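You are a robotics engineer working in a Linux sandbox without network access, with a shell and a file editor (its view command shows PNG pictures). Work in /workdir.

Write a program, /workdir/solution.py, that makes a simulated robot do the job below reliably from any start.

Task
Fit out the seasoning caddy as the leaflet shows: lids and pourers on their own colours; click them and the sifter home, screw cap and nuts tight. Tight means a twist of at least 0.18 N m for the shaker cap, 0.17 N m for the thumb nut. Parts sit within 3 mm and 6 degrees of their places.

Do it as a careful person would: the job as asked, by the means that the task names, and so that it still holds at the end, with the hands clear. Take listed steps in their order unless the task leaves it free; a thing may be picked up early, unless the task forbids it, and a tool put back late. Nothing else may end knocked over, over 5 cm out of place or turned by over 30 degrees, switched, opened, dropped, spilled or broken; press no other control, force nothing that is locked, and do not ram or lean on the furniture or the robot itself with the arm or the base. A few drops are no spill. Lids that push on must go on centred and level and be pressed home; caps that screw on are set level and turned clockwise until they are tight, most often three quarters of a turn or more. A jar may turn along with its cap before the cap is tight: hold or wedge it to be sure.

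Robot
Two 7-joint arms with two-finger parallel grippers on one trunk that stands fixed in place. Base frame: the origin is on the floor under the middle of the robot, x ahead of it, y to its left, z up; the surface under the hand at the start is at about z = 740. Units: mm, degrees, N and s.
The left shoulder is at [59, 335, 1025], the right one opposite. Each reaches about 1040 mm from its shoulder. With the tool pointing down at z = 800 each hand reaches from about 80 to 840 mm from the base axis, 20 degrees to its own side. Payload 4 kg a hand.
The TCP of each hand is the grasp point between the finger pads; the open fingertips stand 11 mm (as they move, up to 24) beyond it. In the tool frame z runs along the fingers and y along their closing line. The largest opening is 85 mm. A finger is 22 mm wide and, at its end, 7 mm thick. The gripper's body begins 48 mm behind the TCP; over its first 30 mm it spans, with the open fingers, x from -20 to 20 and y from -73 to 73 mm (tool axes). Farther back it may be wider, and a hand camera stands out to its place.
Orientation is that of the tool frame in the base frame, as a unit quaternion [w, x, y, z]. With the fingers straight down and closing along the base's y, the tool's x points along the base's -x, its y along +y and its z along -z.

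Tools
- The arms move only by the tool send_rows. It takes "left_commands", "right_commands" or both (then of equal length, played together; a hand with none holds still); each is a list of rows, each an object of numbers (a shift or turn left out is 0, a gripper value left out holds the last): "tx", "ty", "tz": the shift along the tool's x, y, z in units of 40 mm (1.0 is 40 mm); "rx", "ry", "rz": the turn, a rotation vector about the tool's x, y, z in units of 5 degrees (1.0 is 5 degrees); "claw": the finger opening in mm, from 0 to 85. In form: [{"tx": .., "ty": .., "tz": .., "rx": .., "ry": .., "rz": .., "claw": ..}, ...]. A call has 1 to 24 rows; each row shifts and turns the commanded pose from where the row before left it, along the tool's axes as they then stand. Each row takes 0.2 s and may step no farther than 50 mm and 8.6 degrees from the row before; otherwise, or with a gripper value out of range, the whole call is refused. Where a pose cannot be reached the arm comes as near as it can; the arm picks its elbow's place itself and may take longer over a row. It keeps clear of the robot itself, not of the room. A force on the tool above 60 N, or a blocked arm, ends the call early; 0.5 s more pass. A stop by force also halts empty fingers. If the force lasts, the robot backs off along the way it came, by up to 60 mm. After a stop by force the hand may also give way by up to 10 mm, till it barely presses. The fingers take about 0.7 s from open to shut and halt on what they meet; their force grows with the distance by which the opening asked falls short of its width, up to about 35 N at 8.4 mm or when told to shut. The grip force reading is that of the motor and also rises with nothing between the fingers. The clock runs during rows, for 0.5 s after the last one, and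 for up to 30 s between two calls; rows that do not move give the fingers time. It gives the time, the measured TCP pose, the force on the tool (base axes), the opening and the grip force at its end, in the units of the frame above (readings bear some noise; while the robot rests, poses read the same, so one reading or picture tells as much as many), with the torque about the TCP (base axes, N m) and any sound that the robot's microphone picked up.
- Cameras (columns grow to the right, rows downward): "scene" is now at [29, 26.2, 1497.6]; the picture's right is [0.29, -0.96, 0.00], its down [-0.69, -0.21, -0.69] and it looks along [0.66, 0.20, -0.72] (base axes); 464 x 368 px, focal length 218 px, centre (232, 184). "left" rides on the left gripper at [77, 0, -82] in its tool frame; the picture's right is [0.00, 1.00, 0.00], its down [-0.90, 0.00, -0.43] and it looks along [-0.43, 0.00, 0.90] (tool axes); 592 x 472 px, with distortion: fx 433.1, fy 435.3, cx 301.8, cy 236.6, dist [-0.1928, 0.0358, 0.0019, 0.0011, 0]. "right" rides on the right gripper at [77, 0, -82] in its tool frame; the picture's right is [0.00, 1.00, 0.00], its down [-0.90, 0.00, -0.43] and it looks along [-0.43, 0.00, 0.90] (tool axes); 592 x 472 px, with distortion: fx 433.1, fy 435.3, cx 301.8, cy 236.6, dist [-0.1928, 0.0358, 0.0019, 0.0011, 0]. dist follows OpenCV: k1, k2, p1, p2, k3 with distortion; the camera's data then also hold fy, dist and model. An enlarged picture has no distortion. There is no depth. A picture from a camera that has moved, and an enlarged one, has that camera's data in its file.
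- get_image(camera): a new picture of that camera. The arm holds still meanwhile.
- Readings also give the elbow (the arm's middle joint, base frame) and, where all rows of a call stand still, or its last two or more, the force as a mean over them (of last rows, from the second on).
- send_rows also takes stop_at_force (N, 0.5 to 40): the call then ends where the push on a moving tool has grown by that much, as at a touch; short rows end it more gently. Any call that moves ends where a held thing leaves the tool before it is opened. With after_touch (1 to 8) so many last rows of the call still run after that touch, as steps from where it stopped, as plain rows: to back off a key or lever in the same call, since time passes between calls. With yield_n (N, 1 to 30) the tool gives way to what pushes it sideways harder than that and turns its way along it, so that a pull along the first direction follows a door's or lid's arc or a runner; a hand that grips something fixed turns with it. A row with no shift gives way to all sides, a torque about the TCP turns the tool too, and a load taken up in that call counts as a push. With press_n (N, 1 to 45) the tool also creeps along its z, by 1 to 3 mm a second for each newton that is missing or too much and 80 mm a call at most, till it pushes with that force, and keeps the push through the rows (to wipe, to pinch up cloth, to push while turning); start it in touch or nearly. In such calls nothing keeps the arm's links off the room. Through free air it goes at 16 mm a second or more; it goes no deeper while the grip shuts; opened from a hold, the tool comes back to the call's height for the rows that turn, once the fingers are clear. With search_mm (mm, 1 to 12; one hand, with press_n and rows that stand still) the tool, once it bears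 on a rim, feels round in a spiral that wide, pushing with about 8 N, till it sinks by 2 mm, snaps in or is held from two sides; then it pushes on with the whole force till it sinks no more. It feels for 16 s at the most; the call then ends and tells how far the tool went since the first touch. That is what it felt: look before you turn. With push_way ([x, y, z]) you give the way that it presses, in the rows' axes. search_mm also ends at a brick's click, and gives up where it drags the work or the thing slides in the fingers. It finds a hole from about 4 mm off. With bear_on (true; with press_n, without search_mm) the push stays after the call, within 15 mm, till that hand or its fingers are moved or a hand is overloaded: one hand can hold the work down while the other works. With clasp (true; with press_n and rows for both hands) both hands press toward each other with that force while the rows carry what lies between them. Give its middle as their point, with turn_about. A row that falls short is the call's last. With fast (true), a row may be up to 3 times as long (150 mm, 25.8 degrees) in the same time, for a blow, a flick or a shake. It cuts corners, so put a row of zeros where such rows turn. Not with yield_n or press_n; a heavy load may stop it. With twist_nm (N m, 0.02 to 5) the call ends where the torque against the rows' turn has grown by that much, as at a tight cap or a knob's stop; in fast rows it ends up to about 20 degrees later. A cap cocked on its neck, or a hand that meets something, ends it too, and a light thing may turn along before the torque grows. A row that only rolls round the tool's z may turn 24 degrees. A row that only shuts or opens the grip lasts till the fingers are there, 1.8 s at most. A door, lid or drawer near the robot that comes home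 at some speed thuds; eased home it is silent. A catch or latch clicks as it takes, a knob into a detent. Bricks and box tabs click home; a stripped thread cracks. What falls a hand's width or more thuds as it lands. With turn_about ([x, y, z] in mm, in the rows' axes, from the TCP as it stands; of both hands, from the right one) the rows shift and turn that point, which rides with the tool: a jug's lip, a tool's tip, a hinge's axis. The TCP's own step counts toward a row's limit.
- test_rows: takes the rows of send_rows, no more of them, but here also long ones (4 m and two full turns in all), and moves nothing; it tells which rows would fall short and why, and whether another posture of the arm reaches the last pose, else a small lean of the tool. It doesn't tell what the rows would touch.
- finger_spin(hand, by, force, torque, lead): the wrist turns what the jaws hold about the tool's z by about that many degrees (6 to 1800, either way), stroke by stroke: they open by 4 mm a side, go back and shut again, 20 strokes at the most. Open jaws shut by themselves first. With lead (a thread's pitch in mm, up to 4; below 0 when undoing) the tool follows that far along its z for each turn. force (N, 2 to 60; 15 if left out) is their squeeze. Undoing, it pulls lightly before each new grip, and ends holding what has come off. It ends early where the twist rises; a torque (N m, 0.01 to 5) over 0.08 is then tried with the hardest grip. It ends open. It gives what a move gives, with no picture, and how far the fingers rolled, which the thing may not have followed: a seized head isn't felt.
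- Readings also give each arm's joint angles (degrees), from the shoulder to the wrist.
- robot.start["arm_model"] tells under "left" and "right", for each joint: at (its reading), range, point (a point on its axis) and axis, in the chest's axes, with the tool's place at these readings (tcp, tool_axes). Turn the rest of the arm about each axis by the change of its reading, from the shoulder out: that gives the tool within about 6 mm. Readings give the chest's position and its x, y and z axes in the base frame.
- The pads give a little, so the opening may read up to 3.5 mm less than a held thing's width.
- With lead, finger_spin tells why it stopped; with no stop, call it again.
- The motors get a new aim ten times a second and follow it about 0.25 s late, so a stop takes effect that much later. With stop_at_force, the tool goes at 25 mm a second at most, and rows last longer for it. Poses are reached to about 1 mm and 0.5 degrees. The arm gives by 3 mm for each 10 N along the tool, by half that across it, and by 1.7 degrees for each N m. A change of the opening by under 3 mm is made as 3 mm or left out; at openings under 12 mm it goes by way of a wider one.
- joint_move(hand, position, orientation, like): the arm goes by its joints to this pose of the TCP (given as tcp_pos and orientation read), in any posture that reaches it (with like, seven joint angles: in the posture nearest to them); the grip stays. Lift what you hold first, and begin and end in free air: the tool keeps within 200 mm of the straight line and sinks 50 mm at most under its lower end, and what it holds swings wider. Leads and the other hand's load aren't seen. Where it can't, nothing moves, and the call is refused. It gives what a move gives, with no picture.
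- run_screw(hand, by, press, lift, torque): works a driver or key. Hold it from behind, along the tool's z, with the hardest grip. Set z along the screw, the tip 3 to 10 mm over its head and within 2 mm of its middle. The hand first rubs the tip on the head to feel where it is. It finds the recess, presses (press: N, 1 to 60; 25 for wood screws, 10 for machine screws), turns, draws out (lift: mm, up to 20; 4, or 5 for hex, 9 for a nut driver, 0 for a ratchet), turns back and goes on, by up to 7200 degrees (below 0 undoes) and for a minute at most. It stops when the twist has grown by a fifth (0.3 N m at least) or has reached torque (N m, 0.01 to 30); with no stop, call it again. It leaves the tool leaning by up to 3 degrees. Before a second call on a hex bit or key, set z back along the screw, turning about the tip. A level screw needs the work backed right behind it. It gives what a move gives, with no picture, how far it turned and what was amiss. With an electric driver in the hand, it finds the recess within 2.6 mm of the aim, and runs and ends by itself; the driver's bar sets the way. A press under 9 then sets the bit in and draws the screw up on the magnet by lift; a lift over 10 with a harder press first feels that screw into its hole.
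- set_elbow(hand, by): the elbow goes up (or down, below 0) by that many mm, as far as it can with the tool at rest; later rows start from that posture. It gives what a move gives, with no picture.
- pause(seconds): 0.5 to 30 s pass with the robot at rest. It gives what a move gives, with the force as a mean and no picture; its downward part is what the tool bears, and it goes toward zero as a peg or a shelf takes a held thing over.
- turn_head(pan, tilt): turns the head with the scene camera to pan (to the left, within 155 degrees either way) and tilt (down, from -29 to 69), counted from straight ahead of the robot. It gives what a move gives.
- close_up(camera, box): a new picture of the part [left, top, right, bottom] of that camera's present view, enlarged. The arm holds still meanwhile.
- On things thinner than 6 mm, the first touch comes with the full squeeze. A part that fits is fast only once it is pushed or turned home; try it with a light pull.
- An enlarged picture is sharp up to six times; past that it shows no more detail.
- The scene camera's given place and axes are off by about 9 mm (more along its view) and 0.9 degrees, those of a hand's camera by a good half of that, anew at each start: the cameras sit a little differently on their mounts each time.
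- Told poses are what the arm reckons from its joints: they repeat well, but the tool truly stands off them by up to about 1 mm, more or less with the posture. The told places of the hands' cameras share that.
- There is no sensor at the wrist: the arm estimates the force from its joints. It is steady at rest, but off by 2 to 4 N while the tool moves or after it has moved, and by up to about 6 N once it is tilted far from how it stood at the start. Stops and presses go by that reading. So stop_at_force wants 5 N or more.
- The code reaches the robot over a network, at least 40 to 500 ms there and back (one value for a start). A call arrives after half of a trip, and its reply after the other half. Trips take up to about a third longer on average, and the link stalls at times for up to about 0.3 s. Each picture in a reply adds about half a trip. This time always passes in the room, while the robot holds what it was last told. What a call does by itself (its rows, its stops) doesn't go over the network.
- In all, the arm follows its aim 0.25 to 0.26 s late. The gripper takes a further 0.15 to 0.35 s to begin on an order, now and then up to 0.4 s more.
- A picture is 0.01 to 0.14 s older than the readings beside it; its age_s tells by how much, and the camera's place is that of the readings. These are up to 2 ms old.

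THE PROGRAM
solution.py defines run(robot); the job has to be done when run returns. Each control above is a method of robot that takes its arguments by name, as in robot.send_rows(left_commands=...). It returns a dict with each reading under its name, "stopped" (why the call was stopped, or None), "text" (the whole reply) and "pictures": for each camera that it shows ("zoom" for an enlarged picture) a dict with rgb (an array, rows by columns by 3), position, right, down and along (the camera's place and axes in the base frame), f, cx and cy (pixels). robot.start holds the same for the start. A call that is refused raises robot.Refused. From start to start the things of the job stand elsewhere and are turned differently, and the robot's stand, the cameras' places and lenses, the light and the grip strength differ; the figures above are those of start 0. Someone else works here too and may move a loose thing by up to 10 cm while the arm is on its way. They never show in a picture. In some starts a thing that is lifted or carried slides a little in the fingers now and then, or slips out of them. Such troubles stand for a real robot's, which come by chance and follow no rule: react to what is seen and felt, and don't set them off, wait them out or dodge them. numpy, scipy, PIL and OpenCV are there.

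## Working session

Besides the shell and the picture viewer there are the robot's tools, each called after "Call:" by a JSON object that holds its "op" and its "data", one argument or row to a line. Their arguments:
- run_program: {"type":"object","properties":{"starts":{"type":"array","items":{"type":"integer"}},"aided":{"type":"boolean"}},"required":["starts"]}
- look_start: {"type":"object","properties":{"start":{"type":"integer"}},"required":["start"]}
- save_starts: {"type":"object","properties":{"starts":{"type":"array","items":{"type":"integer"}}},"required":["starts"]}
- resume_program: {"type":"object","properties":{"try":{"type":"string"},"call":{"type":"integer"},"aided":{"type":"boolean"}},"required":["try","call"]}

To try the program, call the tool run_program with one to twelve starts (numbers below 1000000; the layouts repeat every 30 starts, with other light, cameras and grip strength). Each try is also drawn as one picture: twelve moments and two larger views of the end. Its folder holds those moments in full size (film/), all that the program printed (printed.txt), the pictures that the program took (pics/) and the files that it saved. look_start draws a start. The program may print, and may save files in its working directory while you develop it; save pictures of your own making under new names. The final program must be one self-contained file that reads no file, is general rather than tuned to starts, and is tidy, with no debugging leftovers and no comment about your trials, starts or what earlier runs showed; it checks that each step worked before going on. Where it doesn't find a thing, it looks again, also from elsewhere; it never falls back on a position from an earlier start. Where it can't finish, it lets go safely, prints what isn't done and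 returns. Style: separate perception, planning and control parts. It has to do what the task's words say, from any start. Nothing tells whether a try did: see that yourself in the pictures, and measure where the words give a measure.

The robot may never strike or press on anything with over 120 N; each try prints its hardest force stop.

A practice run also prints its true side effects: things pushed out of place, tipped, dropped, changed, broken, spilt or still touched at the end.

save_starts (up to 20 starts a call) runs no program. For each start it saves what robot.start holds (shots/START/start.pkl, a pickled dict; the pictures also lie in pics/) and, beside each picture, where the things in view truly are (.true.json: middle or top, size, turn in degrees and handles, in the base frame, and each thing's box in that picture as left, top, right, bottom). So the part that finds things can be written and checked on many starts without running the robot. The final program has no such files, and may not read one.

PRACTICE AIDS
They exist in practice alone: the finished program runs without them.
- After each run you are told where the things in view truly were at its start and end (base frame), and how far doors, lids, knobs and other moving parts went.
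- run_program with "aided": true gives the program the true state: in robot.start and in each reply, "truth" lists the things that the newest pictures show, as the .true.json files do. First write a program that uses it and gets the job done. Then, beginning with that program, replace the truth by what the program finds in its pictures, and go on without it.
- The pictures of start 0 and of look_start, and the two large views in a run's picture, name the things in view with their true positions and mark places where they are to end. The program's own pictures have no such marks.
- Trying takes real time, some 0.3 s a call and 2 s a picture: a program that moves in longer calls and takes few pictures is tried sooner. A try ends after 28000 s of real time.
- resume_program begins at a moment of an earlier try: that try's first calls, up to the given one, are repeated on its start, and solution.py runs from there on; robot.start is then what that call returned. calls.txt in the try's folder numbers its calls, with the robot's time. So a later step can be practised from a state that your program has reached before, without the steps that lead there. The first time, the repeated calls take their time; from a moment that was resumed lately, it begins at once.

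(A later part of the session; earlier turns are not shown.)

```bash
cd /workdir && cat src/d_plan.py
```

```text
# ====================================================================== planning: the arms' ways

DOWN = np.diag([-1.0, 1.0, -1.0])
SHOULDER = {'left': np.array([59.0, 335.0, 1025.0]), 'right': np.array([59.0, -335.0, 1025.0])}
UPPER_ARM, FOREARM, WRIST = 421.0, 315.0, 309.0        # the last from the wrist to the TCP
FOLDED = 262.0                                         # how near the wrist may come to the shoulder
SAG = 12.0                                             # room for a load to sink in the fingers
OTHER = {'left': 'right', 'right': 'left'}


def pointing(yaw, lean=0.0):
    """Tool axes: down, turned by yaw, and leaning so that the camera comes on top."""
    return rotation(Z * yaw) @ rotation(Y * lean) @ DOWN


def bearing(side, position):
    return heading(position[:2] - SHOULDER[side][:2])


def nearest_side(position):
    return min(SHOULDER, key=lambda side: np.linalg.norm(SHOULDER[side][:2] - position[:2]))


def easy_yaw(side, position):
    """The tool's yaw at which the arm's last joint is halfway between its stops."""
    return bearing(side, position) + (165 if side == 'left' else -165)


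def coordinates(side, pose):
    """A tool pose as its position, its yaw (counted between the last joint's stops) and its tilt's x and y."""
    tilt = swing(-Z, pose[:3, 2])
    yaw = heading((rotation(tilt).T @ pose[:3, :3] @ DOWN)[:, 0])
    return np.array([*pose[:3, 3], nearest_angle(yaw, easy_yaw(side, pose[:3, 3])), *tilt[:2]])


def pose_at(six):
    return frame(six[:3], rotation((*six[4:], 0)) @ pointing(six[3]))


def awkwardness(side, pose):
    """How far the arm's last joint is from its middle."""
    return abs(coordinates(side, pose)[3] - easy_yaw(side, pose[:3, 3]))


def span_of(side, pose):
    """The way from the shoulder to the wrist."""
    return pose[:3, 3] - WRIST * pose[:3, 2] - SHOULDER[side]


def forearm(span):
    """The way from the elbow to the wrist, with the elbow up."""
    length = np.linalg.norm(span)
    along = min((UPPER_ARM ** 2 - FOREARM ** 2 + length ** 2) / (2 * length), UPPER_ARM)
    return span - along * unit(span) - np.sqrt(UPPER_ARM ** 2 - along ** 2) * unit(Z - span * span[2] / length ** 2)


def wrist_pitch(side, pose):
    """How far the tool is bent down from the forearm's line. Near zero the wrist may flip over."""
    span = span_of(side, pose)
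    outward = unit(span * (1, 1, 0))
    return np.subtract(*(heading((-way[2], way @ outward)) for way in (forearm(span), pose[:3, 2])))


def reaches(side, pose):
    """Whether an arm gets to a pose with some room left in its joints."""
    span = span_of(side, pose)
    return (280 < np.linalg.norm(span) < 712 and angle_between(forearm(span), pose[:3, 2]) < 108
            and awkwardness(side, pose) < 150)


def can_work_at(side, pose):
    """Whether a hand can come to a pose along its fingers, and lift something from there."""
    return all(reaches(side, at) for at in (pose, backed_off(pose, 70), shifted(pose, Z * 90)))


def paced(waypoints, step, turn_step):
    """Coordinates at an even pace through waypoints, without the first."""
    change = np.diff(waypoints, axis=0)
    turn = np.abs(change[:, 3]) + np.linalg.norm(change[:, 4:], axis=1)
    time = np.cumsum([0, *np.maximum(np.linalg.norm(change[:, :3], axis=1) / step, turn / turn_step) + 1e-9])
    ticks = np.linspace(0, time[-1], max(int(np.ceil(time[-1] - 1e-6)), 1) + 1)[1:]
    return np.stack([np.interp(ticks, time, column) for column in np.transpose(waypoints)], 1)


def path(side, poses, step, turn_step=8.0):
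    """Poses along straight moves through the given ones, without the first; they skirt the shoulder."""
    waypoints = [coordinates(side, pose) for pose in poses]
    way = paced(waypoints, step, turn_step)
    spans = np.array([span_of(side, pose_at(six)) for six in way])
    lack = np.maximum(FOLDED - np.linalg.norm(spans, axis=1, keepdims=True), 0)
    if lack.any():
        way[:, :3] += lack * unit(spans)
        way = paced([waypoints[0], *way], step, turn_step)
    return [pose_at(six) for six in way]


def backed_off(pose, by):
    return shifted(pose, -by * pose[:3, 2])


def parking(side):
    spot = np.array([430.0, 540.0 if side == 'left' else -400.0, TABLE + 270])
    return frame(spot, pointing(bearing(side, spot) + 180, 10))


def camera_toward(point, distance, axes):
    """The hand's pose with these axes from which its camera looks at a point."""
    return frame(point - axes @ (CAMERA[:3, 3] + distance * CAMERA[:3, 2]), axes)


def camera_over(side, spot, height):
    """The hand's pose from which its camera looks down on a spot: straight, unless that is out of reach."""
    poses = [camera_toward(np.array([spot[0], spot[1], TABLE]), height, pointing(bearing(side, spot) + 180, lean))
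             for lean in (25.5, 33, 40, 50)]
    return next((pose for pose in poses if reaches(side, pose)), poses[-1])


def obstacle_points(things):
    return np.vstack([np.zeros((0, 3))] + [apply(thing.pose, thing.model.cloud) for thing in things])


def clearance(boxes, pose, points):
    """The gap between boxes that ride with a pose and the points; gaps over 20 count as 20."""
    local = apply(inverse(pose), points)
    close = ((local > boxes[:, 0].min(0) - 20) & (local < boxes[:, 1].max(0) + 20)).all(1)
    return min(gap_to_boxes(boxes, local[close]), 20.0)


def lift_needed(boxes, pose, points, margin=14.0):
    """How far boxes that ride with a pose have to rise to pass over the points and the table."""
    corners = apply(pose, corners_of(boxes))
    under = ((points > corners.min(0) - 2 * margin) & (points < corners.max(0) + 2 * margin))[:, :2].all(1)
    enter, leave = spans_in_boxes(boxes, apply(inverse(pose), points[under]), -pose[None, 2, :3], margin)
    return max(leave[leave > enter].max(initial=-np.inf), TABLE + margin - corners[:, 2].min())


class Ground:
    """The part of the table that the things were found on, as a grid."""

    PITCH = 15.0

    def __init__(self, things):
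        places = np.array([thing.position[:2] for thing in things])
        self.low, self.high = places.min(0) - (10, 90), places.max(0) + (0, 90)
        self.nodes = np.stack(np.meshgrid(*map(np.arange, self.low, self.high, [self.PITCH] * 2)), -1).reshape(-1, 2)
        self.links = KDTree(self.nodes).sparse_distance_matrix(KDTree(self.nodes), 1.5 * self.PITCH).tocsr()

    def contains(self, points, margin):
        return bool(((points[..., :2] > self.low - margin) & (points[..., :2] < self.high + margin)).all())

    def may_bear(self, spot):
        """Whether a thing may have rolled to a spot without leaving the table."""
        return bool(((spot[:2] > self.low - 100) & (spot[:2] < self.high + (190, 100))).all())

    def room(self, points):
        """For each node the distance to the nearest thing."""
        return KDTree(points[:, :2]).query(self.nodes)[0]

    def track(self, start, goal, points):
        """A way between two spots that passes over free table where it can, and keeps off the front edge."""
        cost = 1 + np.clip(40 - self.room(points), 0, 30) / 6 + np.clip(self.low[0] + 40 - self.nodes[:, 0], 0, 40) / 15
        first, node = KDTree(self.nodes).query([start, goal])[1]
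        before = csgraph.dijkstra(self.links.multiply(cost), indices=first, return_predecessors=True)[1]
        track = [goal]
        while node != first and before[node] != first:
            node = before[node]
            track.append(self.nodes[node])
        track = np.array([start, *reversed(track)])
        for _ in range(4):
            track[1:-1] = (track[:-2] + track[1:-1] + track[2:]) / 3
        return track

    def free_spots(self, points, near, reach):
        """Roomy places, apart from each other and not far from `near`. reach: how far from which shoulder at most."""
        worth = np.minimum(self.room(points), 100) - np.linalg.norm(self.nodes - near[:2], axis=1) / 12
        worth[self.nodes[:, 0] < self.low[0] + 40] = -np.inf
        for side, most in reach.items():
            worth[np.linalg.norm(self.nodes - SHOULDER[side][:2], axis=1) > most] = -np.inf
        spots = []
        while len(spots) < 6 and np.isfinite(worth.max()):
            spots.append(np.array([*self.nodes[worth.argmax()], TABLE]))
            worth[np.linalg.norm(self.nodes - spots[-1][:2], axis=1) < 70] = -np.inf
        return spots


def route(side, start, goal, bodies, points, track=None):
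    """Poses that lead a hand over everything, from straight above the start to straight above the goal.

    bodies: the hand and its load, each as boxes and their pose in the tool frame.
    track: a way across the table for the last of the bodies, along which it stays low.
    """
    ends = np.array([coordinates(side, start), coordinates(side, goal)])
    if track is None:
        way = np.vstack([ends[:1], paced(ends, 15, 8)])
    else:
        done = np.cumsum([0, *np.linalg.norm(np.diff(track, axis=0), axis=1) + 1e-6])
        share = np.linspace(0, 1, max(len(track), len(paced(ends, 15, 8)) + 1))
        way = ends[0] + share[:, None] * (ends[1] - ends[0])
        on_track = np.stack([np.interp(share, done / done[-1], column) for column in track.T], 1)
        way[:, :2] += on_track - np.array([(pose_at(six) @ bodies[-1][1])[:2, 3] for six in way])
    least = way[:, 2] + [max(lift_needed(boxes, pose_at(six) @ at, points) for boxes, at in bodies) for six in way]
    least = np.maximum(least, way[:, 2]) if track is None else least + SAG
    least[[0, -1]] = np.maximum(least[[0, -1]], ends[:, 2])
    apart = np.abs(np.subtract.outer(*[np.arange(len(way))] * 2))
    way[:, 2] = (least - 12 * np.maximum(apart - 2, 0)).max(1)
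    return [pose_at(six) for six in way]


def plan_way(side, start, goal, bodies, points, ground):
    """A hand's route; a load is kept low, and over free table where that can be."""
    if len(bodies) > 1:
        track = ground.track(*[(pose @ bodies[-1][1])[:2, 3] for pose in (start, goal)], points[::4])
        way = route(side, start, goal, bodies, points[::2], track)
        if all(reaches(side, pose) for pose in way):
            return way
    return route(side, start, goal, bodies, points[::2])


def viewpoints(side, spot, distance, things, count=5):
    """Poses from which a hand's camera sees a spot from sides that differ as much as they can."""
    points, hand = obstacle_points(things), gripper_model(85)
    poses = [camera_toward(spot, distance, pointing(bearing(side, spot) + 180 + yaw, lean))
             for lean in (25.5, 52, 0, 40) for yaw in (0, -35, 35, -65, 65, -100, 100)]
    poses = [pose for pose in poses
             if reaches(side, pose) and wrist_pitch(side, pose) > 12 and lift_needed(hand, pose, points) < 0]
    sights = [(pose @ CAMERA)[:3, 3] - spot for pose in poses]
    blocked = [hidden(spot + sight, spot[None] + 25 * unit(sight), things)[0] for sight in sights]
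    picked = [0] if poses else []
    while len(picked) < min(count, len(poses)):
        apart = [min(angle_between(sight, sights[index]) for index in picked) for sight in sights]
        picked.append(int(np.argmax(np.where(blocked, 0.2, 1) * apart)))
    return sorted((poses[index] for index in picked), key=lambda pose: coordinates(side, pose)[3])


# ====================================================================== planning: grips

# the hand, the tool's pose in the part's frame, the part's width there, the opening to come with,
# and how much less than the width the opening may read once the fingers are shut
GIVE = 3.5
Grasp = namedtuple('Grasp', 'side pose width opening give', defaults=(GIVE,))

# for each model: its width between the pads, and the least height of the fingertips over its foot
GRIPS = {POT: (56, 45), CRUET: (54, 45), SHAKER: (54, 45), POURER: (25.4, 8.5), LID: (18, 12.5), SIFTER: (43, 6),
         CAP: (51.4, 9), NUT: (24.4, 7), LONG_DIVIDER: (6, 22), SHORT_DIVIDER: (6, 22), HANDLE: (22, 99)}

# for each round model: the heights at which it can be pinched across, and its width there
WAISTS = {POT: ((20, 56), (34, 56), (48, 56)), CRUET: ((22, 54), (36, 54), (50, 54), (85, 24)),
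          SHAKER: ((22, 54), (36, 54), (52, 54), (74, 43)), POURER: ((14, 25.4),), LID: ((19.6, 18), (8, 56)),
          SIFTER: ((9, 43),), CAP: ((11, 51.4),), NUT: ((8, 24.4),)}


def usual_grasps(model, lean):
    """The tool's poses, in an upright part's frame, for a grip from above with that lean."""
    width, lowest = GRIPS[model]
    if model is HANDLE:
        ways = [rotation(X * lean * sign) @ DOWN for sign in (1, -1)]
        return [frame(Z * GRIP_HEIGHT - axes[:, 2] * (fingertip(width) - 14), axes) for axes in ways]
    ways = [pointing(0, lean * sign) for sign in ((1,) if isinstance(model, Lathe) else (1, -1))]
    height = lowest + 12 * np.cos(np.radians(lean)) + 11 * np.sin(np.radians(lean))
    spot = np.array([-22 if model is SHORT_DIVIDER else 0, 0, height])
    return [frame(spot - axes[:, 2] * (fingertip(width) - 12), axes) for axes in ways]


def plan_transfer(thing, goal, points, sides, leans):
    """The most upright and roomy way to take a standing thing to its goal.

    Returns the grasp and the goal, turned about its own axis to suit, or None if there is no way.
    """
    width = GRIPS[thing.model][0]
    yaws = [standing((0, 0, 0), yaw) for yaw in range(0, 360, 10 if isinstance(thing.model, Lathe) else 180)]

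    def room(side, pose, margin):
        if not all(reaches(side, shifted(pose, Z * up)) for up in (0, 150 if thing.model is HANDLE else 100)):
            return -99
        near = points[(np.linalg.norm(points[:, :2] - pose[:2, 3], axis=1) < 160) & (points[:, 2] > pose[2, 3] - 45)]
        return min(clearance(gripper_model(width + margin), pose, near), 10) - awkwardness(side, pose) / 60

    best, best_worth = None, -np.inf
    for lean, side in itertools.product(leans, sides):
        if best_worth > 13 - lean / 3:
            break
        for grasp in usual_grasps(thing.model, lean):
            at_pick, at_place = ([room(side, pose @ yaw @ grasp, margin) for yaw in yaws]
                                 for pose, margin in ((thing.pose, 16), (goal, 10)))
            least = min(max(at_pick), max(at_place))
            worth = least + 0.2 * (max(at_pick) + max(at_place)) - lean / 3
            if least > -2 and worth > best_worth:
                pick, place = yaws[np.argmax(at_pick)], yaws[np.argmax(at_place)]
                best, best_worth = (Grasp(side, pick @ grasp, width, width + 16), goal @ place @ inverse(pick)), worth
    return best


def plan_hold(jar, points):
    """The right hand's pose for holding a jar from the side, under its cap and over the dividers."""
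    def worth(pose):
        poses = [backed_off(pose, back) for back in (0, 20, 45, 70)]
        if not all(reaches('right', at) for at in poses):
            return -99
        gaps = [clearance(gripper_model(66), at, points) for at in poses]
        return min(gaps) + 0.1 * min(gaps[2:]) + angle_between(-Z, pose[:3, 2]) / 10

    ways = [pointing(yaw, lean) for yaw in range(190, 280, 5) for lean in (70, 75, 80)]
    best = max((frame(jar.position + Z * 60 - axes[:, 2] * 9, axes) for axes in ways), key=worth)
    return best if worth(best) > 7 else None


def plan_upright(spot, opening, points):
    """The left hand's upright pose at a spot that has the most room."""
    poses = [frame(spot, pointing(bearing('left', spot) + turn)) for turn in range(90, 271, 10)]
    return max(poses, key=lambda pose: min(clearance(gripper_model(opening), pose, points), 10)
               - awkwardness('left', pose) / 100)


def slotting(model):
    """A divider's way into its slot, in stages, as poses in the frame of its goal.

    One end goes in first and feels for its wall, so that the other is sure to clear its own.
    On its way down each end sways from side to side, to find the gap between its ribs.
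    """
    def pose(along, first_height, second_height, first_sway, second_sway):
        middle = (along, (first_sway + second_sway) / 2, (first_height + second_height) / 2)
        turn = np.array([0, second_height - first_height, first_sway - second_sway]) / np.ptp(model.cloud[:, 0])
        return frame(middle, rotation(np.degrees(turn)))

    stages, before = [], None
    for *place, sways, swings in ((-2.5, 41, 51, (0, 0), 1), (-2.5, 22, 32, (2.5, 0), 15), (1.8, 22, 32, (0, 0), 1),
                                  (3.3, 22, 22, (0, 2.5), 9), (2.9, 3, 3, (0, 0), 1), (2.9, -0.5, -0.5, (0, 0), 1)):
        between = np.linspace(before or place, place, swings + 1)[1:-1]
        swaying = [pose(*at, *np.multiply(sways, (-1) ** k)) for k, at in enumerate(between)]
        stages.append([*swaying, pose(*place, 0, 0)])
        before = place
    return stages


def pinches(model):
    """Where a part can be pinched, each as a point, the closing line and the width there."""
    if isinstance(model, Lathe):
        ends = [(way * 16 + Z * 32, Z * sign, 64) for way in circle(12) for sign in (1, -1)] if model is POT else []
        return ends + [(Z * height, way, width) for height, width in WAISTS[model] for way in circle(24)]
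    if model is HANDLE:
        legs = [((111.5 * end, 0, 60), X * sign, 18) for end, sign in SIDES]
        return legs + [(Z * GRIP_HEIGHT, way, 22) for way in np.roll(circle(24), 1, axis=1)]
    places = (-80, -56, -18, 0, 18, 56, 80) if model is LONG_DIVIDER else (-58, -40, -18, 18, 40, 58)
    return [pinch for x in places for sign in (1, -1)
            for pinch in (((x, 0, 10), Y * sign, 6), ((x, 0, 32), Y * sign, 6), ((x, 0, 21), Z * sign, 42))]


def all_grasps(model, play):
    """Grasps from all round each of a part's pinches, and their worth: the deeper and the more central, the higher."""
    give = 16.5 if model is HANDLE else GIVE               # its legs feel thinner than they look
    tie_break = (0, 2e-3, 1e-3 if model is HANDLE else -1e-3)
    turns = Rotation.from_rotvec(np.outer(range(0, 360, 15), Y), degrees=True).as_matrix()
    grasps, worth = [], []
    for point, closing, width in pinches(model):
        across = unit(np.cross(closing, np.eye(3)[np.argmin(np.abs(closing) + tie_break)]))
        ways = np.stack([across, closing, np.cross(across, closing)], 1) @ turns
        off_centre = np.linalg.norm(point - bounds(model).mean(0))
        for axes, bite in itertools.product(ways, (2, 6, 11)):
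            pose = frame(point - axes[:, 2] * (fingertip(width) - bite), axes)
            grasps.append(Grasp(None, pose, width, width + play, give))
            worth.append(bite / 2 - off_centre / 12)
    return grasps, np.array(worth)


Rescue = namedtuple('Rescue', 'pick rest meeting taker', defaults=(None, None))


class RescuePlanner:
    """Finds ways to stand a fallen thing up on free table, or to bring it a step closer to that.

    A Rescue has the grasp to pick it by and the pose to leave it in. Where one hand can't turn it
    far enough, it also has the thing's pose at which the hands meet, and the grasp of the second.
    play: by how much the fingers come wider than the thing.
    """

    def __init__(self, thing, points, ground, play):
        self.thing, self.model, self.points, self.ground, self.play = thing, thing.model, points, ground, play
        taken = np.vstack([points, obstacle_points([thing] if thing.is_upright else [])])
        reach = {'left': 740 if isinstance(self.model, Lathe) and self.model is not NUT else 660}
        self.spots = {side: ground.free_spots(taken, thing.position, {side: 700, **reach}) for side in SHOULDER}
        self.grasps, self.worth = all_grasps(self.model, play)
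        self.poses = np.array([grasp.pose for grasp in self.grasps])
        outlines = {width: corners_of(self.sweep(width)) for width in {grasp.width for grasp in self.grasps}}
        self.outlines = np.array([outlines[grasp.width] for grasp in self.grasps])
        self.upright = self.ease(shifted(self.poses, Z * TABLE))
        self.standing_rest, self.can_pick = functools.cache(self.standing_rest), functools.cache(self.can_pick)

    def sweep(self, width):
        """The hand's boxes while it shuts on something of that width."""
        return np.vstack([gripper_model(width + 1)[4:], gripper_model(width + self.play)])

    def ease(self, tools):
        """For each grasp, at these tool poses: the higher, the more upright; -inf where the table is in the way."""
        lowest = np.einsum('nkj,nj->nk', self.outlines, tools[:, 2, :3]).min(1) + tools[:, 2, 3]
        lean = np.degrees(np.arccos(np.clip(-tools[:, 2, 2], -1, 1)))
        return np.where((lowest > TABLE + 0.5) & (lean < 72), -(lean / 25) ** 2 - 3 * np.abs(tools[:, 2, 1]), -np.inf)

    def is_clear(self, grasp, pose, points):
        """Whether the hand can come to a grasp of the thing at that pose, and shut, without meeting the points."""
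        tool, least = pose @ grasp.pose, self.play / 3 - 3.5
        return clearance(self.sweep(grasp.width), tool, points) > least and all(
            clearance(gripper_model(grasp.opening), backed_off(tool, back), points) > least for back in (15, 35, 60))

    def fits(self, grasp):
        """Whether a grasp touches the thing with the pads alone."""
        cloud = self.model.cloud
        return clearance(gripper_model(grasp.width + 2), grasp.pose, cloud) > 0.3 and all(
            clearance(gripper_model(grasp.opening), backed_off(grasp.pose, back), cloud) > 1 for back in (8, 20, 40))

    def can_pick(self, index):
        return self.fits(self.grasps[index]) and self.is_clear(self.grasps[index], self.thing.pose, self.points)

    def ranked(self, ease):
        order = np.argsort(-(self.worth + ease))
        return order[np.isfinite(ease[order])]

    def picks(self, ease):
        """The grasps that the thing can be picked by, in the order of their worth with that ease."""
        first = nearest_side(self.thing.position)
        for index in self.ranked(self.ease(self.thing.pose @ self.poses) + ease):
            for side in (first, OTHER[first]):
                if can_work_at(side, self.thing.pose @ self.poses[index]) and self.can_pick(index):
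                    yield index, self.grasps[index]._replace(side=side)

    def rests(self, index, side, attitudes):
        """The poses on free spots, in one attitude after the other, that a hand can leave the thing in."""
        grasp, body = self.grasps[index], bounds(self.model)[None]
        for axes, spot in itertools.product(attitudes, self.spots[side]):
            axes = rotation(Z * bearing(side, spot)) @ axes
            pose = frame(spot - (axes @ body[0].mean(0)) * (1, 1, 0) - Z * (self.model.cloud @ axes[2]).min(), axes)
            if (can_work_at(side, pose @ grasp.pose) and self.ground.contains(apply(pose, corners_of(body)), 25)
                    and clearance(body, pose, self.points) > 15 and self.is_clear(grasp, pose, self.points)):
                yield pose

    def standing_rest(self, index, side):
        """A place to stand the thing up in, with the last joint near its middle if that can be."""
        spot = np.array([600, SHOULDER[side][1], TABLE])
        yaws = sorted(range(0, 360, 20), key=lambda yaw: awkwardness(side, standing(spot, yaw) @ self.poses[index]))
        return next(self.rests(index, side, [rotation(Z * yaw) for yaw in yaws]), None)

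    def stand_up(self):
        for index, grasp in itertools.islice(self.picks(self.upright), 40):
            rest = self.standing_rest(index, grasp.side)
            if rest is not None:
                yield Rescue(grasp, rest)

    def can_stand_from(self, pose):
        """Whether a hand could stand the thing up from that pose, also if it has settled a little askew."""
        settlings = [shifted(turned(pose, Z * yaw, pose[:3, 3]), way * 8) for yaw in (-12, 0, 12) for way in circle(4)]

        def suits(grasp, side):
            return (all(can_work_at(side, at @ grasp.pose) for at in settlings)
                    and self.fits(grasp) and self.is_clear(grasp, pose, self.points))

        indices = self.ranked(self.upright + self.ease(pose @ self.poses))[:8]
        return any(suits(self.grasps[index], side) for index in indices for side in SHOULDER)

    def is_new(self, pose):
        """Whether the thing hasn't lain like that before, which would lead round in a circle."""
        return all(np.linalg.norm((pose - old)[:3, 3]) > 35 or angle_between(pose[:3, 2], old[:3, 2]) > 18
                   for old in self.thing.rescued_from)

    def lay_down(self):
        """Ways to lay the thing on its side; first those after which it can be stood up."""
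        ups = unit(-self.poses[:, :3, 2] * ((1, 1, 0) if isinstance(self.model, Lathe) else Y) + 1e-6 * Y)
        lying = np.stack([np.tile(-Z, (len(ups), 1)), np.cross(ups, -Z), ups], 1)
        tools = self.poses.copy()
        tools[:, :3] = lying @ self.poses[:, :3]
        tools[:, 2, 3] += TABLE + self.model.cloud[:, 1].max()
        toward, aside = (0, -25, 25), (-60, 60, -100, 100, -140, 140, 180)
        for is_choosy, yaws in ((True, toward + aside), (False, toward), (False, aside)):
            for index, grasp in itertools.islice(self.picks(self.ease(tools)), 8 if is_choosy else 30):
                rests = self.rests(index, grasp.side, [rotation(Z * yaw) @ lying[index] for yaw in yaws])
                rests = filter(self.is_new, rests)
                rest = next(filter(self.can_stand_from, rests) if is_choosy else rests, None)
                if rest is not None:
                    yield Rescue(grasp, rest)

    def hand_over(self):
        from_above = np.where(self.poses[:, 2, 2] < -0.95, self.upright, -np.inf)
        takers = [index for index in self.ranked(from_above)[:80] if self.fits(self.grasps[index])]
        for _, grasp in itertools.islice(self.picks(0), 30):
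            giver = apply(grasp.pose, np.vstack([box_points(corners, 7) for corners in self.sweep(grasp.width)]))
            for index in takers:
                taker = self.grasps[index]._replace(side=OTHER[grasp.side])
                hand = self.sweep(taker.width)
                if all(clearance(hand, backed_off(taker.pose, back), giver) > 6 for back in (0, 25, 60)):
                    meeting, rest = self.meeting(grasp, taker), self.standing_rest(index, taker.side)
                    if meeting is not None and rest is not None:
                        yield Rescue(grasp, rest, meeting, taker)
                        break

    def meeting(self, *grasps):
        """The thing's pose in the air at which both hands reach their grasps, each from its own side."""
        left, right = (grasp.pose for grasp in sorted(grasps, key=lambda grasp: grasp.side))
        level = frame(axes=rotation(swing(right[:3, 2] - left[:3, 2], Y))) @ frame(-bounds(self.model).mean(0))
        options = []
        for roll in range(0, 360, 15):
            pose = frame((540, 0, TABLE + 200), rotation(Y * roll)) @ level
            tools = [(grasp.side, backed_off(pose @ grasp.pose, back)) for grasp in grasps for back in (0, 70)]
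            if all(tool[2, 2] < 0.1 and reaches(side, tool) for side, tool in tools):
                options.append((max(awkwardness(side, tool) + 200 * tool[2, 2] for side, tool in tools), pose, tools))
        if not options:
            return None
        _, pose, tools = min(options, key=lambda option: option[0])
        bodies = [(gripper_model(85), tool) for _, tool in tools] + [(bounds(self.model)[None], pose)]
        return shifted(pose, Z * max(lift_needed(*body, self.points, 30) for body in bodies))

    def plans(self):
        """A few plans of each kind, the simplest kind first."""
        kinds = [self.stand_up, self.lay_down, self.hand_over]
        if self.model in (LID, SIFTER, LONG_DIVIDER, SHORT_DIVIDER):
            kinds = [self.stand_up, self.hand_over, self.lay_down]
        for kind in kinds:
            yield from itertools.islice(kind(), 6)
```

```bash
cd /workdir && cat dev/build.py; ls dev; cat runs/046_start318/pics/275_right.json; echo; ls runs/046_start318/pics/*.png | sed 's/.*\///' | awk -F_ '{print $1+0, $0}' | sort -n | awk '{print NR, $2}' | awk '$2 ~ /^(26|27|28)/' | tr '\n' ';'; grep get_image runs/046_start318/calls.txt | awk '{print NR,$1,$2}' | awk '$2>195 && $2<250' | tr '\n' ';'; grep -n "class Ground" -A32 src/*.py | cut -c1-160; grep -n "class Thing" -A60 src/*.py | cut -c1-160
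```

```text
import sys,glob,re
# build.py [stop=N] [resume=run:step] [exp=file] | final
a=dict(x.split('=') if '=' in x else (x,1) for x in sys.argv[1:])
src=''.join(open(f).read() for f in sorted(glob.glob('/workdir/src/[a-f]_*.py')))
if 'final' in a:
    import ast
    t=ast.parse(src); L=src.split('\n'); drop=set()
    for n in ast.walk(t):
        if isinstance(n,ast.Expr) and isinstance(n.value,ast.Call) and getattr(n.value.func,'id','') in('note','checkpoint'): drop|=set(range(n.lineno-1,n.end_lineno))
    src='\n'.join(l for i,l in enumerate(L) if i not in drop).rstrip()+'\n'
else:
    r=a.get('resume'); src+=open('/workdir/dev/hooks.py').read()
    src+='STOP=%d\nRESUME=%r\n'%(int(a.get('stop',99)),r and (r.split(':')[0],int(r.split(':')[1])))
    if 'exp' in a: src+=open(a['exp']).read()
compile(src,'s','exec'); open('/workdir/solution.py','w').write(src)
base.py
build.py
col.py
dr.py
e1.py
e2.py
e3.py
e4.py
e5.py
ends.py
g.sh
hooks.py
lg.sh
lib.py
lint.py
m1.py
m2.py
m3.py
m4.py
m5.py
seq.py
sheet.py
show.py
sl.py
sub.py
t1.py
t10.py
t11.py
t12.py
t13.py
t2.py
t3.py
t4.py
t5.py
t6.py
t7.py
t8.py
t9.py
vis.py
x1.py
x10.py
x11.py
x12.py
x13.py
x14.py
x15.py
x16.py
x17.py
x2.py
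x3.py
x4.py
x5.py
x6.py
x7.py
x8.py
x9.py
{"position": [866.0, -210.1, 905.5], "right": [0.3408, -0.9401, -0.0001], "down": [-0.9241, -0.3351, 0.1836], "along": [-0.1726, -0.0626, -0.983], "f": 433.1, "cx": 301.8, "cy": 236.6, "fy": 435.3, "dist": [-0.1928, 0.0358, 0.0019, 0.0011, 0], "model": "radial", "age_s": 0.043}
57 260_right.png;58 269_right.png;59 271_right.png;60 275_right.png;61 284_left.png;62 287_left.png;47 198 395.3;48 201 397.4;49 204 400.8;50 207 402.9;51 210 406.2;52 215 426.0;53 219 431.2;54 223 437.1;55 231 448.2;56 233 451.9;57 237 457.2;58 245 471.8;59 248 473.9;src/d_plan.py:137:class Ground:
src/d_plan.py-138-    """The part of the table that the things were found on, as a grid."""
src/d_plan.py-139-
src/d_plan.py-140-    PITCH = 15.0
src/d_plan.py-141-
src/d_plan.py-142-    def __init__(self, things):
src/d_plan.py-143-        places = np.array([thing.position[:2] for thing in things])
src/d_plan.py-144-        self.low, self.high = places.min(0) - (10, 90), places.max(0) + (0, 90)
src/d_plan.py-145-        self.nodes = np.stack(np.meshgrid(*map(np.arange, self.low, self.high, [self.PITCH] * 2)), -1).reshape(-1, 2)
src/d_plan.py-146-        self.links = KDTree(self.nodes).sparse_distance_matrix(KDTree(self.nodes), 1.5 * self.PITCH).tocsr()
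src/d_plan.py-147-
src/d_plan.py-148-    def contains(self, points, margin):
src/d_plan.py-149-        return bool(((points[..., :2] > self.low - margin) & (points[..., :2] < self.high + margin)).all())
src/d_plan.py-150-
src/d_plan.py-151-    def may_bear(self, spot):
src/d_plan.py-152-        """Whether a thing may have rolled to a spot without leaving the table."""
src/d_plan.py-153-        return bool(((spot[:2] > self.low - 100) & (spot[:2] < self.high + (190, 100))).all())
src/d_plan.py-154-
src/d_plan.py-155-    def room(self, points):
src/d_plan.py-156-        """For each node the distance to the nearest thing."""
src/d_plan.py-157-        return KDTree(points[:, :2]).query(self.nodes)[0]
src/d_plan.py-158-
src/d_plan.py-159-    def track(self, start, goal, points):
src/d_plan.py-160-        """A way between two spots that passes over free table where it can, and keeps off the front edge."""
src/d_plan.py-161-        cost = 1 + np.clip(40 - self.room(points), 0, 30) / 6 + np.clip(self.low[0] + 40 - self.nodes[:, 0], 0, 40) / 15
src/d_plan.py-162-        first, node = KDTree(self.nodes).query([start, goal])[1]
src/d_plan.py-163-        before = csgraph.dijkstra(self.links.multiply(cost), indices=first, return_predecessors=True)[1]
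src/d_plan.py-164-        track = [goal]
src/d_plan.py-165-        while node != first and before[node] != first:
src/d_plan.py-166-            node = before[node]
src/d_plan.py-167-            track.append(self.nodes[node])
src/d_plan.py-168-        track = np.array([start, *reversed(track)])
src/d_plan.py-169-        for _ in range(4):
src/b_models.py:230:class Thing:
src/b_models.py-231-    """One part on the table: its model, its colour and its last known pose."""
src/b_models.py-232-
src/b_models.py-233-    def __init__(self, name, model, colour):
src/b_models.py-234-        self.name, self.model, self.colour, self.pose = name, model, colour, None
src/b_models.py-235-        self.base = TABLE + (RACK_FLOOR if colour == 'bamboo' else 0)      # the height that it stands at
src/b_models.py-236-        self.is_lost = False
src/b_models.py-237-        self.rescued_from = []                                             # the poses it has been found fallen in
src/b_models.py-238-        self.carrier, self.riders = None, []                               # what it is fitted to, and the reverse
src/b_models.py-239-
src/b_models.py-240-    @property
src/b_models.py-241-    def position(self):
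src/b_models.py-242-        return self.pose[:3, 3]
src/b_models.py-243-
src/b_models.py-244-    @property
src/b_models.py-245-    def middle(self):
src/b_models.py-246-        return apply(self.pose, bounds(self.model).mean(0))
src/b_models.py-247-
src/b_models.py-248-    @property
src/b_models.py-249-    def is_upright(self):
src/b_models.py-250-        return self.pose[2, 2] > 0.9999
src/b_models.py-251-
src/b_models.py-252-    def joined(self):
src/b_models.py-253-        """The riders that can't shift on this thing."""
src/b_models.py-254-        return [rider for rider in self.riders if self.model is not TRAY or rider.colour == 'bamboo']
src/b_models.py-255-
src/b_models.py-256-    def move_to(self, pose):
src/b_models.py-257-        for rider in self.riders:
src/b_models.py-258-            rider.move_to(pose @ inverse(self.pose) @ rider.pose)
src/b_models.py-259-        self.pose = pose
src/b_models.py-260-
src/b_models.py-261-    def mount_on(self, carrier):
src/b_models.py-262-        self.carrier = carrier
src/b_models.py-263-        carrier.riders.append(self)
src/b_models.py-264-
src/b_models.py-265-    def unmount(self):
src/b_models.py-266-        if self.carrier:
src/b_models.py-267-            self.carrier.riders.remove(self)
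src/b_models.py-268-        self.carrier = None
src/b_models.py-269-
src/b_models.py-270-
```

```bash
cd /workdir && cat dev/hooks.py; cat dev/x17.py; cat /tmp/rp.py | head -60
```

```text
# ---- dev hooks
import pickle, time, traceback, os
np.set_printoptions(suppress=True, precision=2, linewidth=200)
_log = open('log.txt', 'w'); _n = [0, 0, 0.0]; _t0 = time.time()
def note(*a):
    print('[%d p%d %.0fs]' % (_n[0], _n[1], _n[2]), *[('%.2f' % x if isinstance(x, (float, np.floating)) else x) for x in a], file=_log, flush=True)
class Spy:
    def __init__(s, r): s.r = r; s.start = r.start; s.Refused = r.Refused
    def __getattr__(s, name):
        def call(**k):
            if time.time() - _t0 > CAP_: note('TIME CAP'); print('TIME CAP'); raise SystemExit
            _n[0] += 1; rep = getattr(s.r, name)(**k); _n[2] = rep.get('t', _n[2])
            if name == 'get_image': TRUTH[0] = rep.get('truth')
            extra = [l for l in rep['text'].split('\n') if l and not l.startswith(('t:', 'left_', 'right_', 'chest', 'head', 'left joints', 'right joints', 'stops so far'))]
            if (extra or rep['stopped']) and name not in ('get_image', 'close_up'): note('  <' + name + '>', rep['stopped'], '|', ' / '.join(extra)[:300])
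            return rep
        return call
TRUTH = [None]
def truth_of(*names):
    t = TRUTH[0]
    if t is None: return ''
    t = t.get('things', t) if isinstance(t, dict) else t
    return [(x['name'], x.get('centre'), x.get('yaw'), x.get('tilt')) for x in t if any(n in x['name'] for n in names)]
NAMES={'black cruet':'soy','green cruet':'vinegar','shaker':'chilli shaker','blue pot':'salt pot','pink pot':'sugar pot','yellow pot':'pepper pot'}
def truth_near(thing):
    r = truth_of(NAMES.get(thing.name, thing.name.split()[-1] if thing.model in (POURER, LID, NUT) else thing.name))
    return r and [x[1:] for x in r]
_look = Hand.look
def _saving_look(self, *a, **k):
    v = _look(self, *a, **k); _n[1] += 1
    os.makedirs('v', exist_ok=True)
    sp = unit(span_of(self.side, self.pose)); el = self.read('elbow') - SHOULDER[self.side]; el = el - sp * (el @ sp); up = unit(Z - sp * sp[2])
    note('  posture', self.side, round(np.degrees(np.arctan2(np.cross(up, el) @ sp, up @ el))), self.read('joint angles').round().astype(int), round(coordinates(self.side, self.pose)[3] - easy_yaw(self.side, self.pose[:3, 3])), round(wrist_pitch(self.side, self.pose)))
    cv2.imwrite('v/%03d.png' % _n[1], v.rgb[..., ::-1])
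    j = JOB[0]
    pickle.dump(dict(side=self.side, tool=v.tool, opening=v.opening, mount=self.mount, focal=v.focal, centre=v.centre, lens=v.lens,
                     load=self.load and j.things.index(self.load), grip=self.grip, poses=[t.pose for t in j.things], rack=j.rack.pose, lost=[t.is_lost for t in j.things], call=_n[0]), open('v/%03d.pkl' % _n[1], 'wb'))
    return v
Hand.look = _saving_look
JOB = [None]
_init = Job.__init__
def _job_init(self, robot):
    _init(self, robot); JOB[0] = self
Job.__init__ = _job_init
def checkpoint(job, thing):
    k = [s[0] for s in job.steps()].index(thing) if thing else 19
    note('=========== step', k, thing and thing.name, 'call', _n[0], 'real', round(time.time() - _t0))
    order = lambda l: [job.things.index(t) for t in l if t in job.things]
    pickle.dump(dict(poses=[t.pose for t in job.things + [job.rack, job.leaflet]], ground=job.ground.__dict__, riders=[order(t.riders) for t in job.things], shorts=order(job.shorts), nuts=order(job.nuts), n=list(_n),
                     hands={s: (h.mount, h.camera_shift, h.aim) for s, h in job.hands.items()}), open('cp%d.pkl' % k, 'wb'))
    if k >= STOP: raise SystemExit
def restore(job, path):
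    d = pickle.load(open(path, 'rb'))
    for t, p in zip(job.things + [job.rack, job.leaflet], d['poses']): t.pose = p
    for t, r in zip(job.things, d['riders']):
        for i in r: job.things[i].mount_on(t)
    job.ground = Ground(job.things)
    if 'ground' in d: job.ground.__dict__.update(d['ground'])
    job.shorts = [job.things[i] for i in d['shorts']]; job.nuts = [job.things[i] for i in d['nuts']]; _n[:] = d['n']
    for s, (m, c, a) in d['hands'].items(): job.hands[s].mount, job.hands[s].camera_shift, job.hands[s].aim = m, c, a
_run = run
def run(robot):
    robot = Spy(robot)
    try:
        if RESUME:
            _survey, _steps = Job.survey, Job.steps
            job = Job(robot); restore(job, '/workdir/runs/%s/cp%d.pkl' % RESUME)
            if EXPERIMENT: EXPERIMENT(job, robot)
            else:
                for thing, step, where in job.steps()[RESUME[1]:]:
                    checkpoint(job, thing); job.carry_out(thing, step, where)
                checkpoint(job, None); job.check_jars(); job.leave()
        elif EXPERIMENT:
            job = Job(robot); job.survey(); checkpoint(job, job.long); EXPERIMENT(job, robot)
        else: _run(robot)
    except SystemExit: pass
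    except Exception:
        note(traceback.format_exc()); print(traceback.format_exc().strip().split('\n')[-1][:200])
    note('END real', round(time.time() - _t0))
EXPERIMENT = None; CAP_ = 4200
CAP_ = 1500
START = int(os.getcwd().split('start')[-1]) % 30
_steps = Job.steps
Job.steps = lambda self: _steps(self)[-3:]
class Skip(Exception): pass
_ratchet, _carry, _bring, _send = Hand.ratchet, Job.carry_out, Workplace.bring, Hand.send
CUR = [None]
def _ratchet2(self, *a):
    if CUR[0] is JOB[0].nuts[0] or START in (26, 29): self.go(backed_off(self.aim, 80), 10); raise Skip
    return _ratchet(self, *a)
def lay(job, nut, flip):
    for h in job.hands.values(): job.park(h)
    pl = RescuePlanner(nut, job.obstacles(nut), job.ground, 14)
    if not flip: pl.can_stand_from = lambda pose: False
    plan = next(p for p in pl.lay_down() if job.is_in_reach(nut, p))
    note('LAY', plan.rest[:3, 3], plan.rest[:3, 2])
    hand = job.hands[plan.pick.side]
    if job.pick(nut, plan.pick, True): job.put_down(hand, plan.rest)
    nut.is_lost = True
def _carry2(self, thing, step, where):
    CUR[0] = thing
    try:
        if thing.model is NUT and START in (26, 29): lay(self, thing, START == 29)
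        return _carry(self, thing, step, where)
    except Skip: note('SKIP', truth_of('nut', 'caddy'))
    except Trouble as t:
        note('GIVEN UP', t); print('GIVEN UP', t); self.let_go()
DROP = {}
def _bring2(self, hand, goal, target, entry):
    t = hand.load
    if t.model is NUT and START in (27, 28):
        DROP.setdefault(id(t), {27: (0.3, 0.15), 28: (0.5, 0.4)}[START][self.nuts.index(t)]); hand.armed = DROP[id(t)]
    try: goal = _bring(self, hand, goal, target, entry)
    finally: hand.armed = None
    if t.model is NUT and START in (24, 27):
        goal = shifted(goal, np.array({24: ((2.5, 0, 0), (-1.5, 2, 0)), 27: ((0, -3, 0), (-2, -1, 0))}[START][self.nuts.index(t)]))
    return goal
def _send2(self, rows, **o):
    if getattr(self, 'armed', None) and self.load and len(rows) > 4 and abs(sum(r.get('tx', 0) ** 2 + r.get('ty', 0) ** 2 for r in rows)) > 0.5:
        k = max(1, int(self.armed * len(rows))); self.armed = DROP[id(self.load)] = None
        _send(self, rows[:k], **o)
        note('INJECT', self.load.name, k, len(rows), (self.pose @ self.grip)[:3, 3])
        _send(self, [{'claw': min(85, self.opening + 5)}, {}, {}]); _send(self, [{'claw': 0}])
        return 'stopped (injected): the held thing left the tool'
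    return _send(self, rows, **o)
Hand.ratchet, Job.carry_out, Workplace.bring, Hand.send = _ratchet2, _carry2, _bring2, _send2
Job.check_jars = lambda self: None
exec(open('/workdir/dev/lib.py').read())
import json
num=lambda f:int(f.split('/')[-1].split('_')[0])
class Run:
    def __init__(s,r,start):
        s.R=f'/workdir/runs/{r}/pics/'; s.mount=np.zeros(6); s.dz=0
        fs=sorted(glob.glob(s.R+'*_left.png'),key=num)
        vs=[s(num(f)) for f in fs[2:8]]
        pose=standing((*start[:2],740),start[2]); mount=np.zeros(6)
        for _ in range(4): mount,pose,sup=calibrate(vs,pose,(5,5,0.5,0,0,1),mount)
        s.mount=mount; s.dz=740-pose[2,3]; print('cal',mount,pose[:3,3],sup)
    def __call__(s,n,op=85):
        f=s.R+f'{n:03d}_left.png'; p=json.load(open(f[:-3]+'json')); p['rgb']=cv2.imread(f)[...,::-1].copy(); return View(p,tool_of(p),op,s.mount)
def scene(x,y,yaw):
    t=Thing('tray',TRAY,'walnut'); t.pose=standing((x,y,740),yaw); out=[t]
    def add(m,c,p): o=Thing(c,m,c); o.pose=t.pose@p; out.append(o)
    add(HANDLE,'walnut',frame(Z*WALL)); add(PLATE,'brass',np.eye(4)); add(LONG_DIVIDER,'bamboo',standing(Z*FLOOR))
    for x in (-36,36): add(SHORT_DIVIDER,'bamboo',standing((x,0,FLOOR),90))
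    for x,m,c in zip((-72,0,72),(CRUET,CRUET,SHAKER),('black','green','red')): add(m,c,frame((x,36.5,6)))
    for x,c in zip((-72,0,72),('blue','pink','yellow')): add(POT,c,frame((x,-36.5,6))); add(LID,c,frame((x,-36.5,6+57.3)))
    add(NUT,'brass',frame((-150,0,37)))
    return out
class P: pass
def ground(pts):
    l=[]
    for p in pts: o=P(); o.position=np.array([*p,740.]); l.append(o)
    return Ground(l)
```

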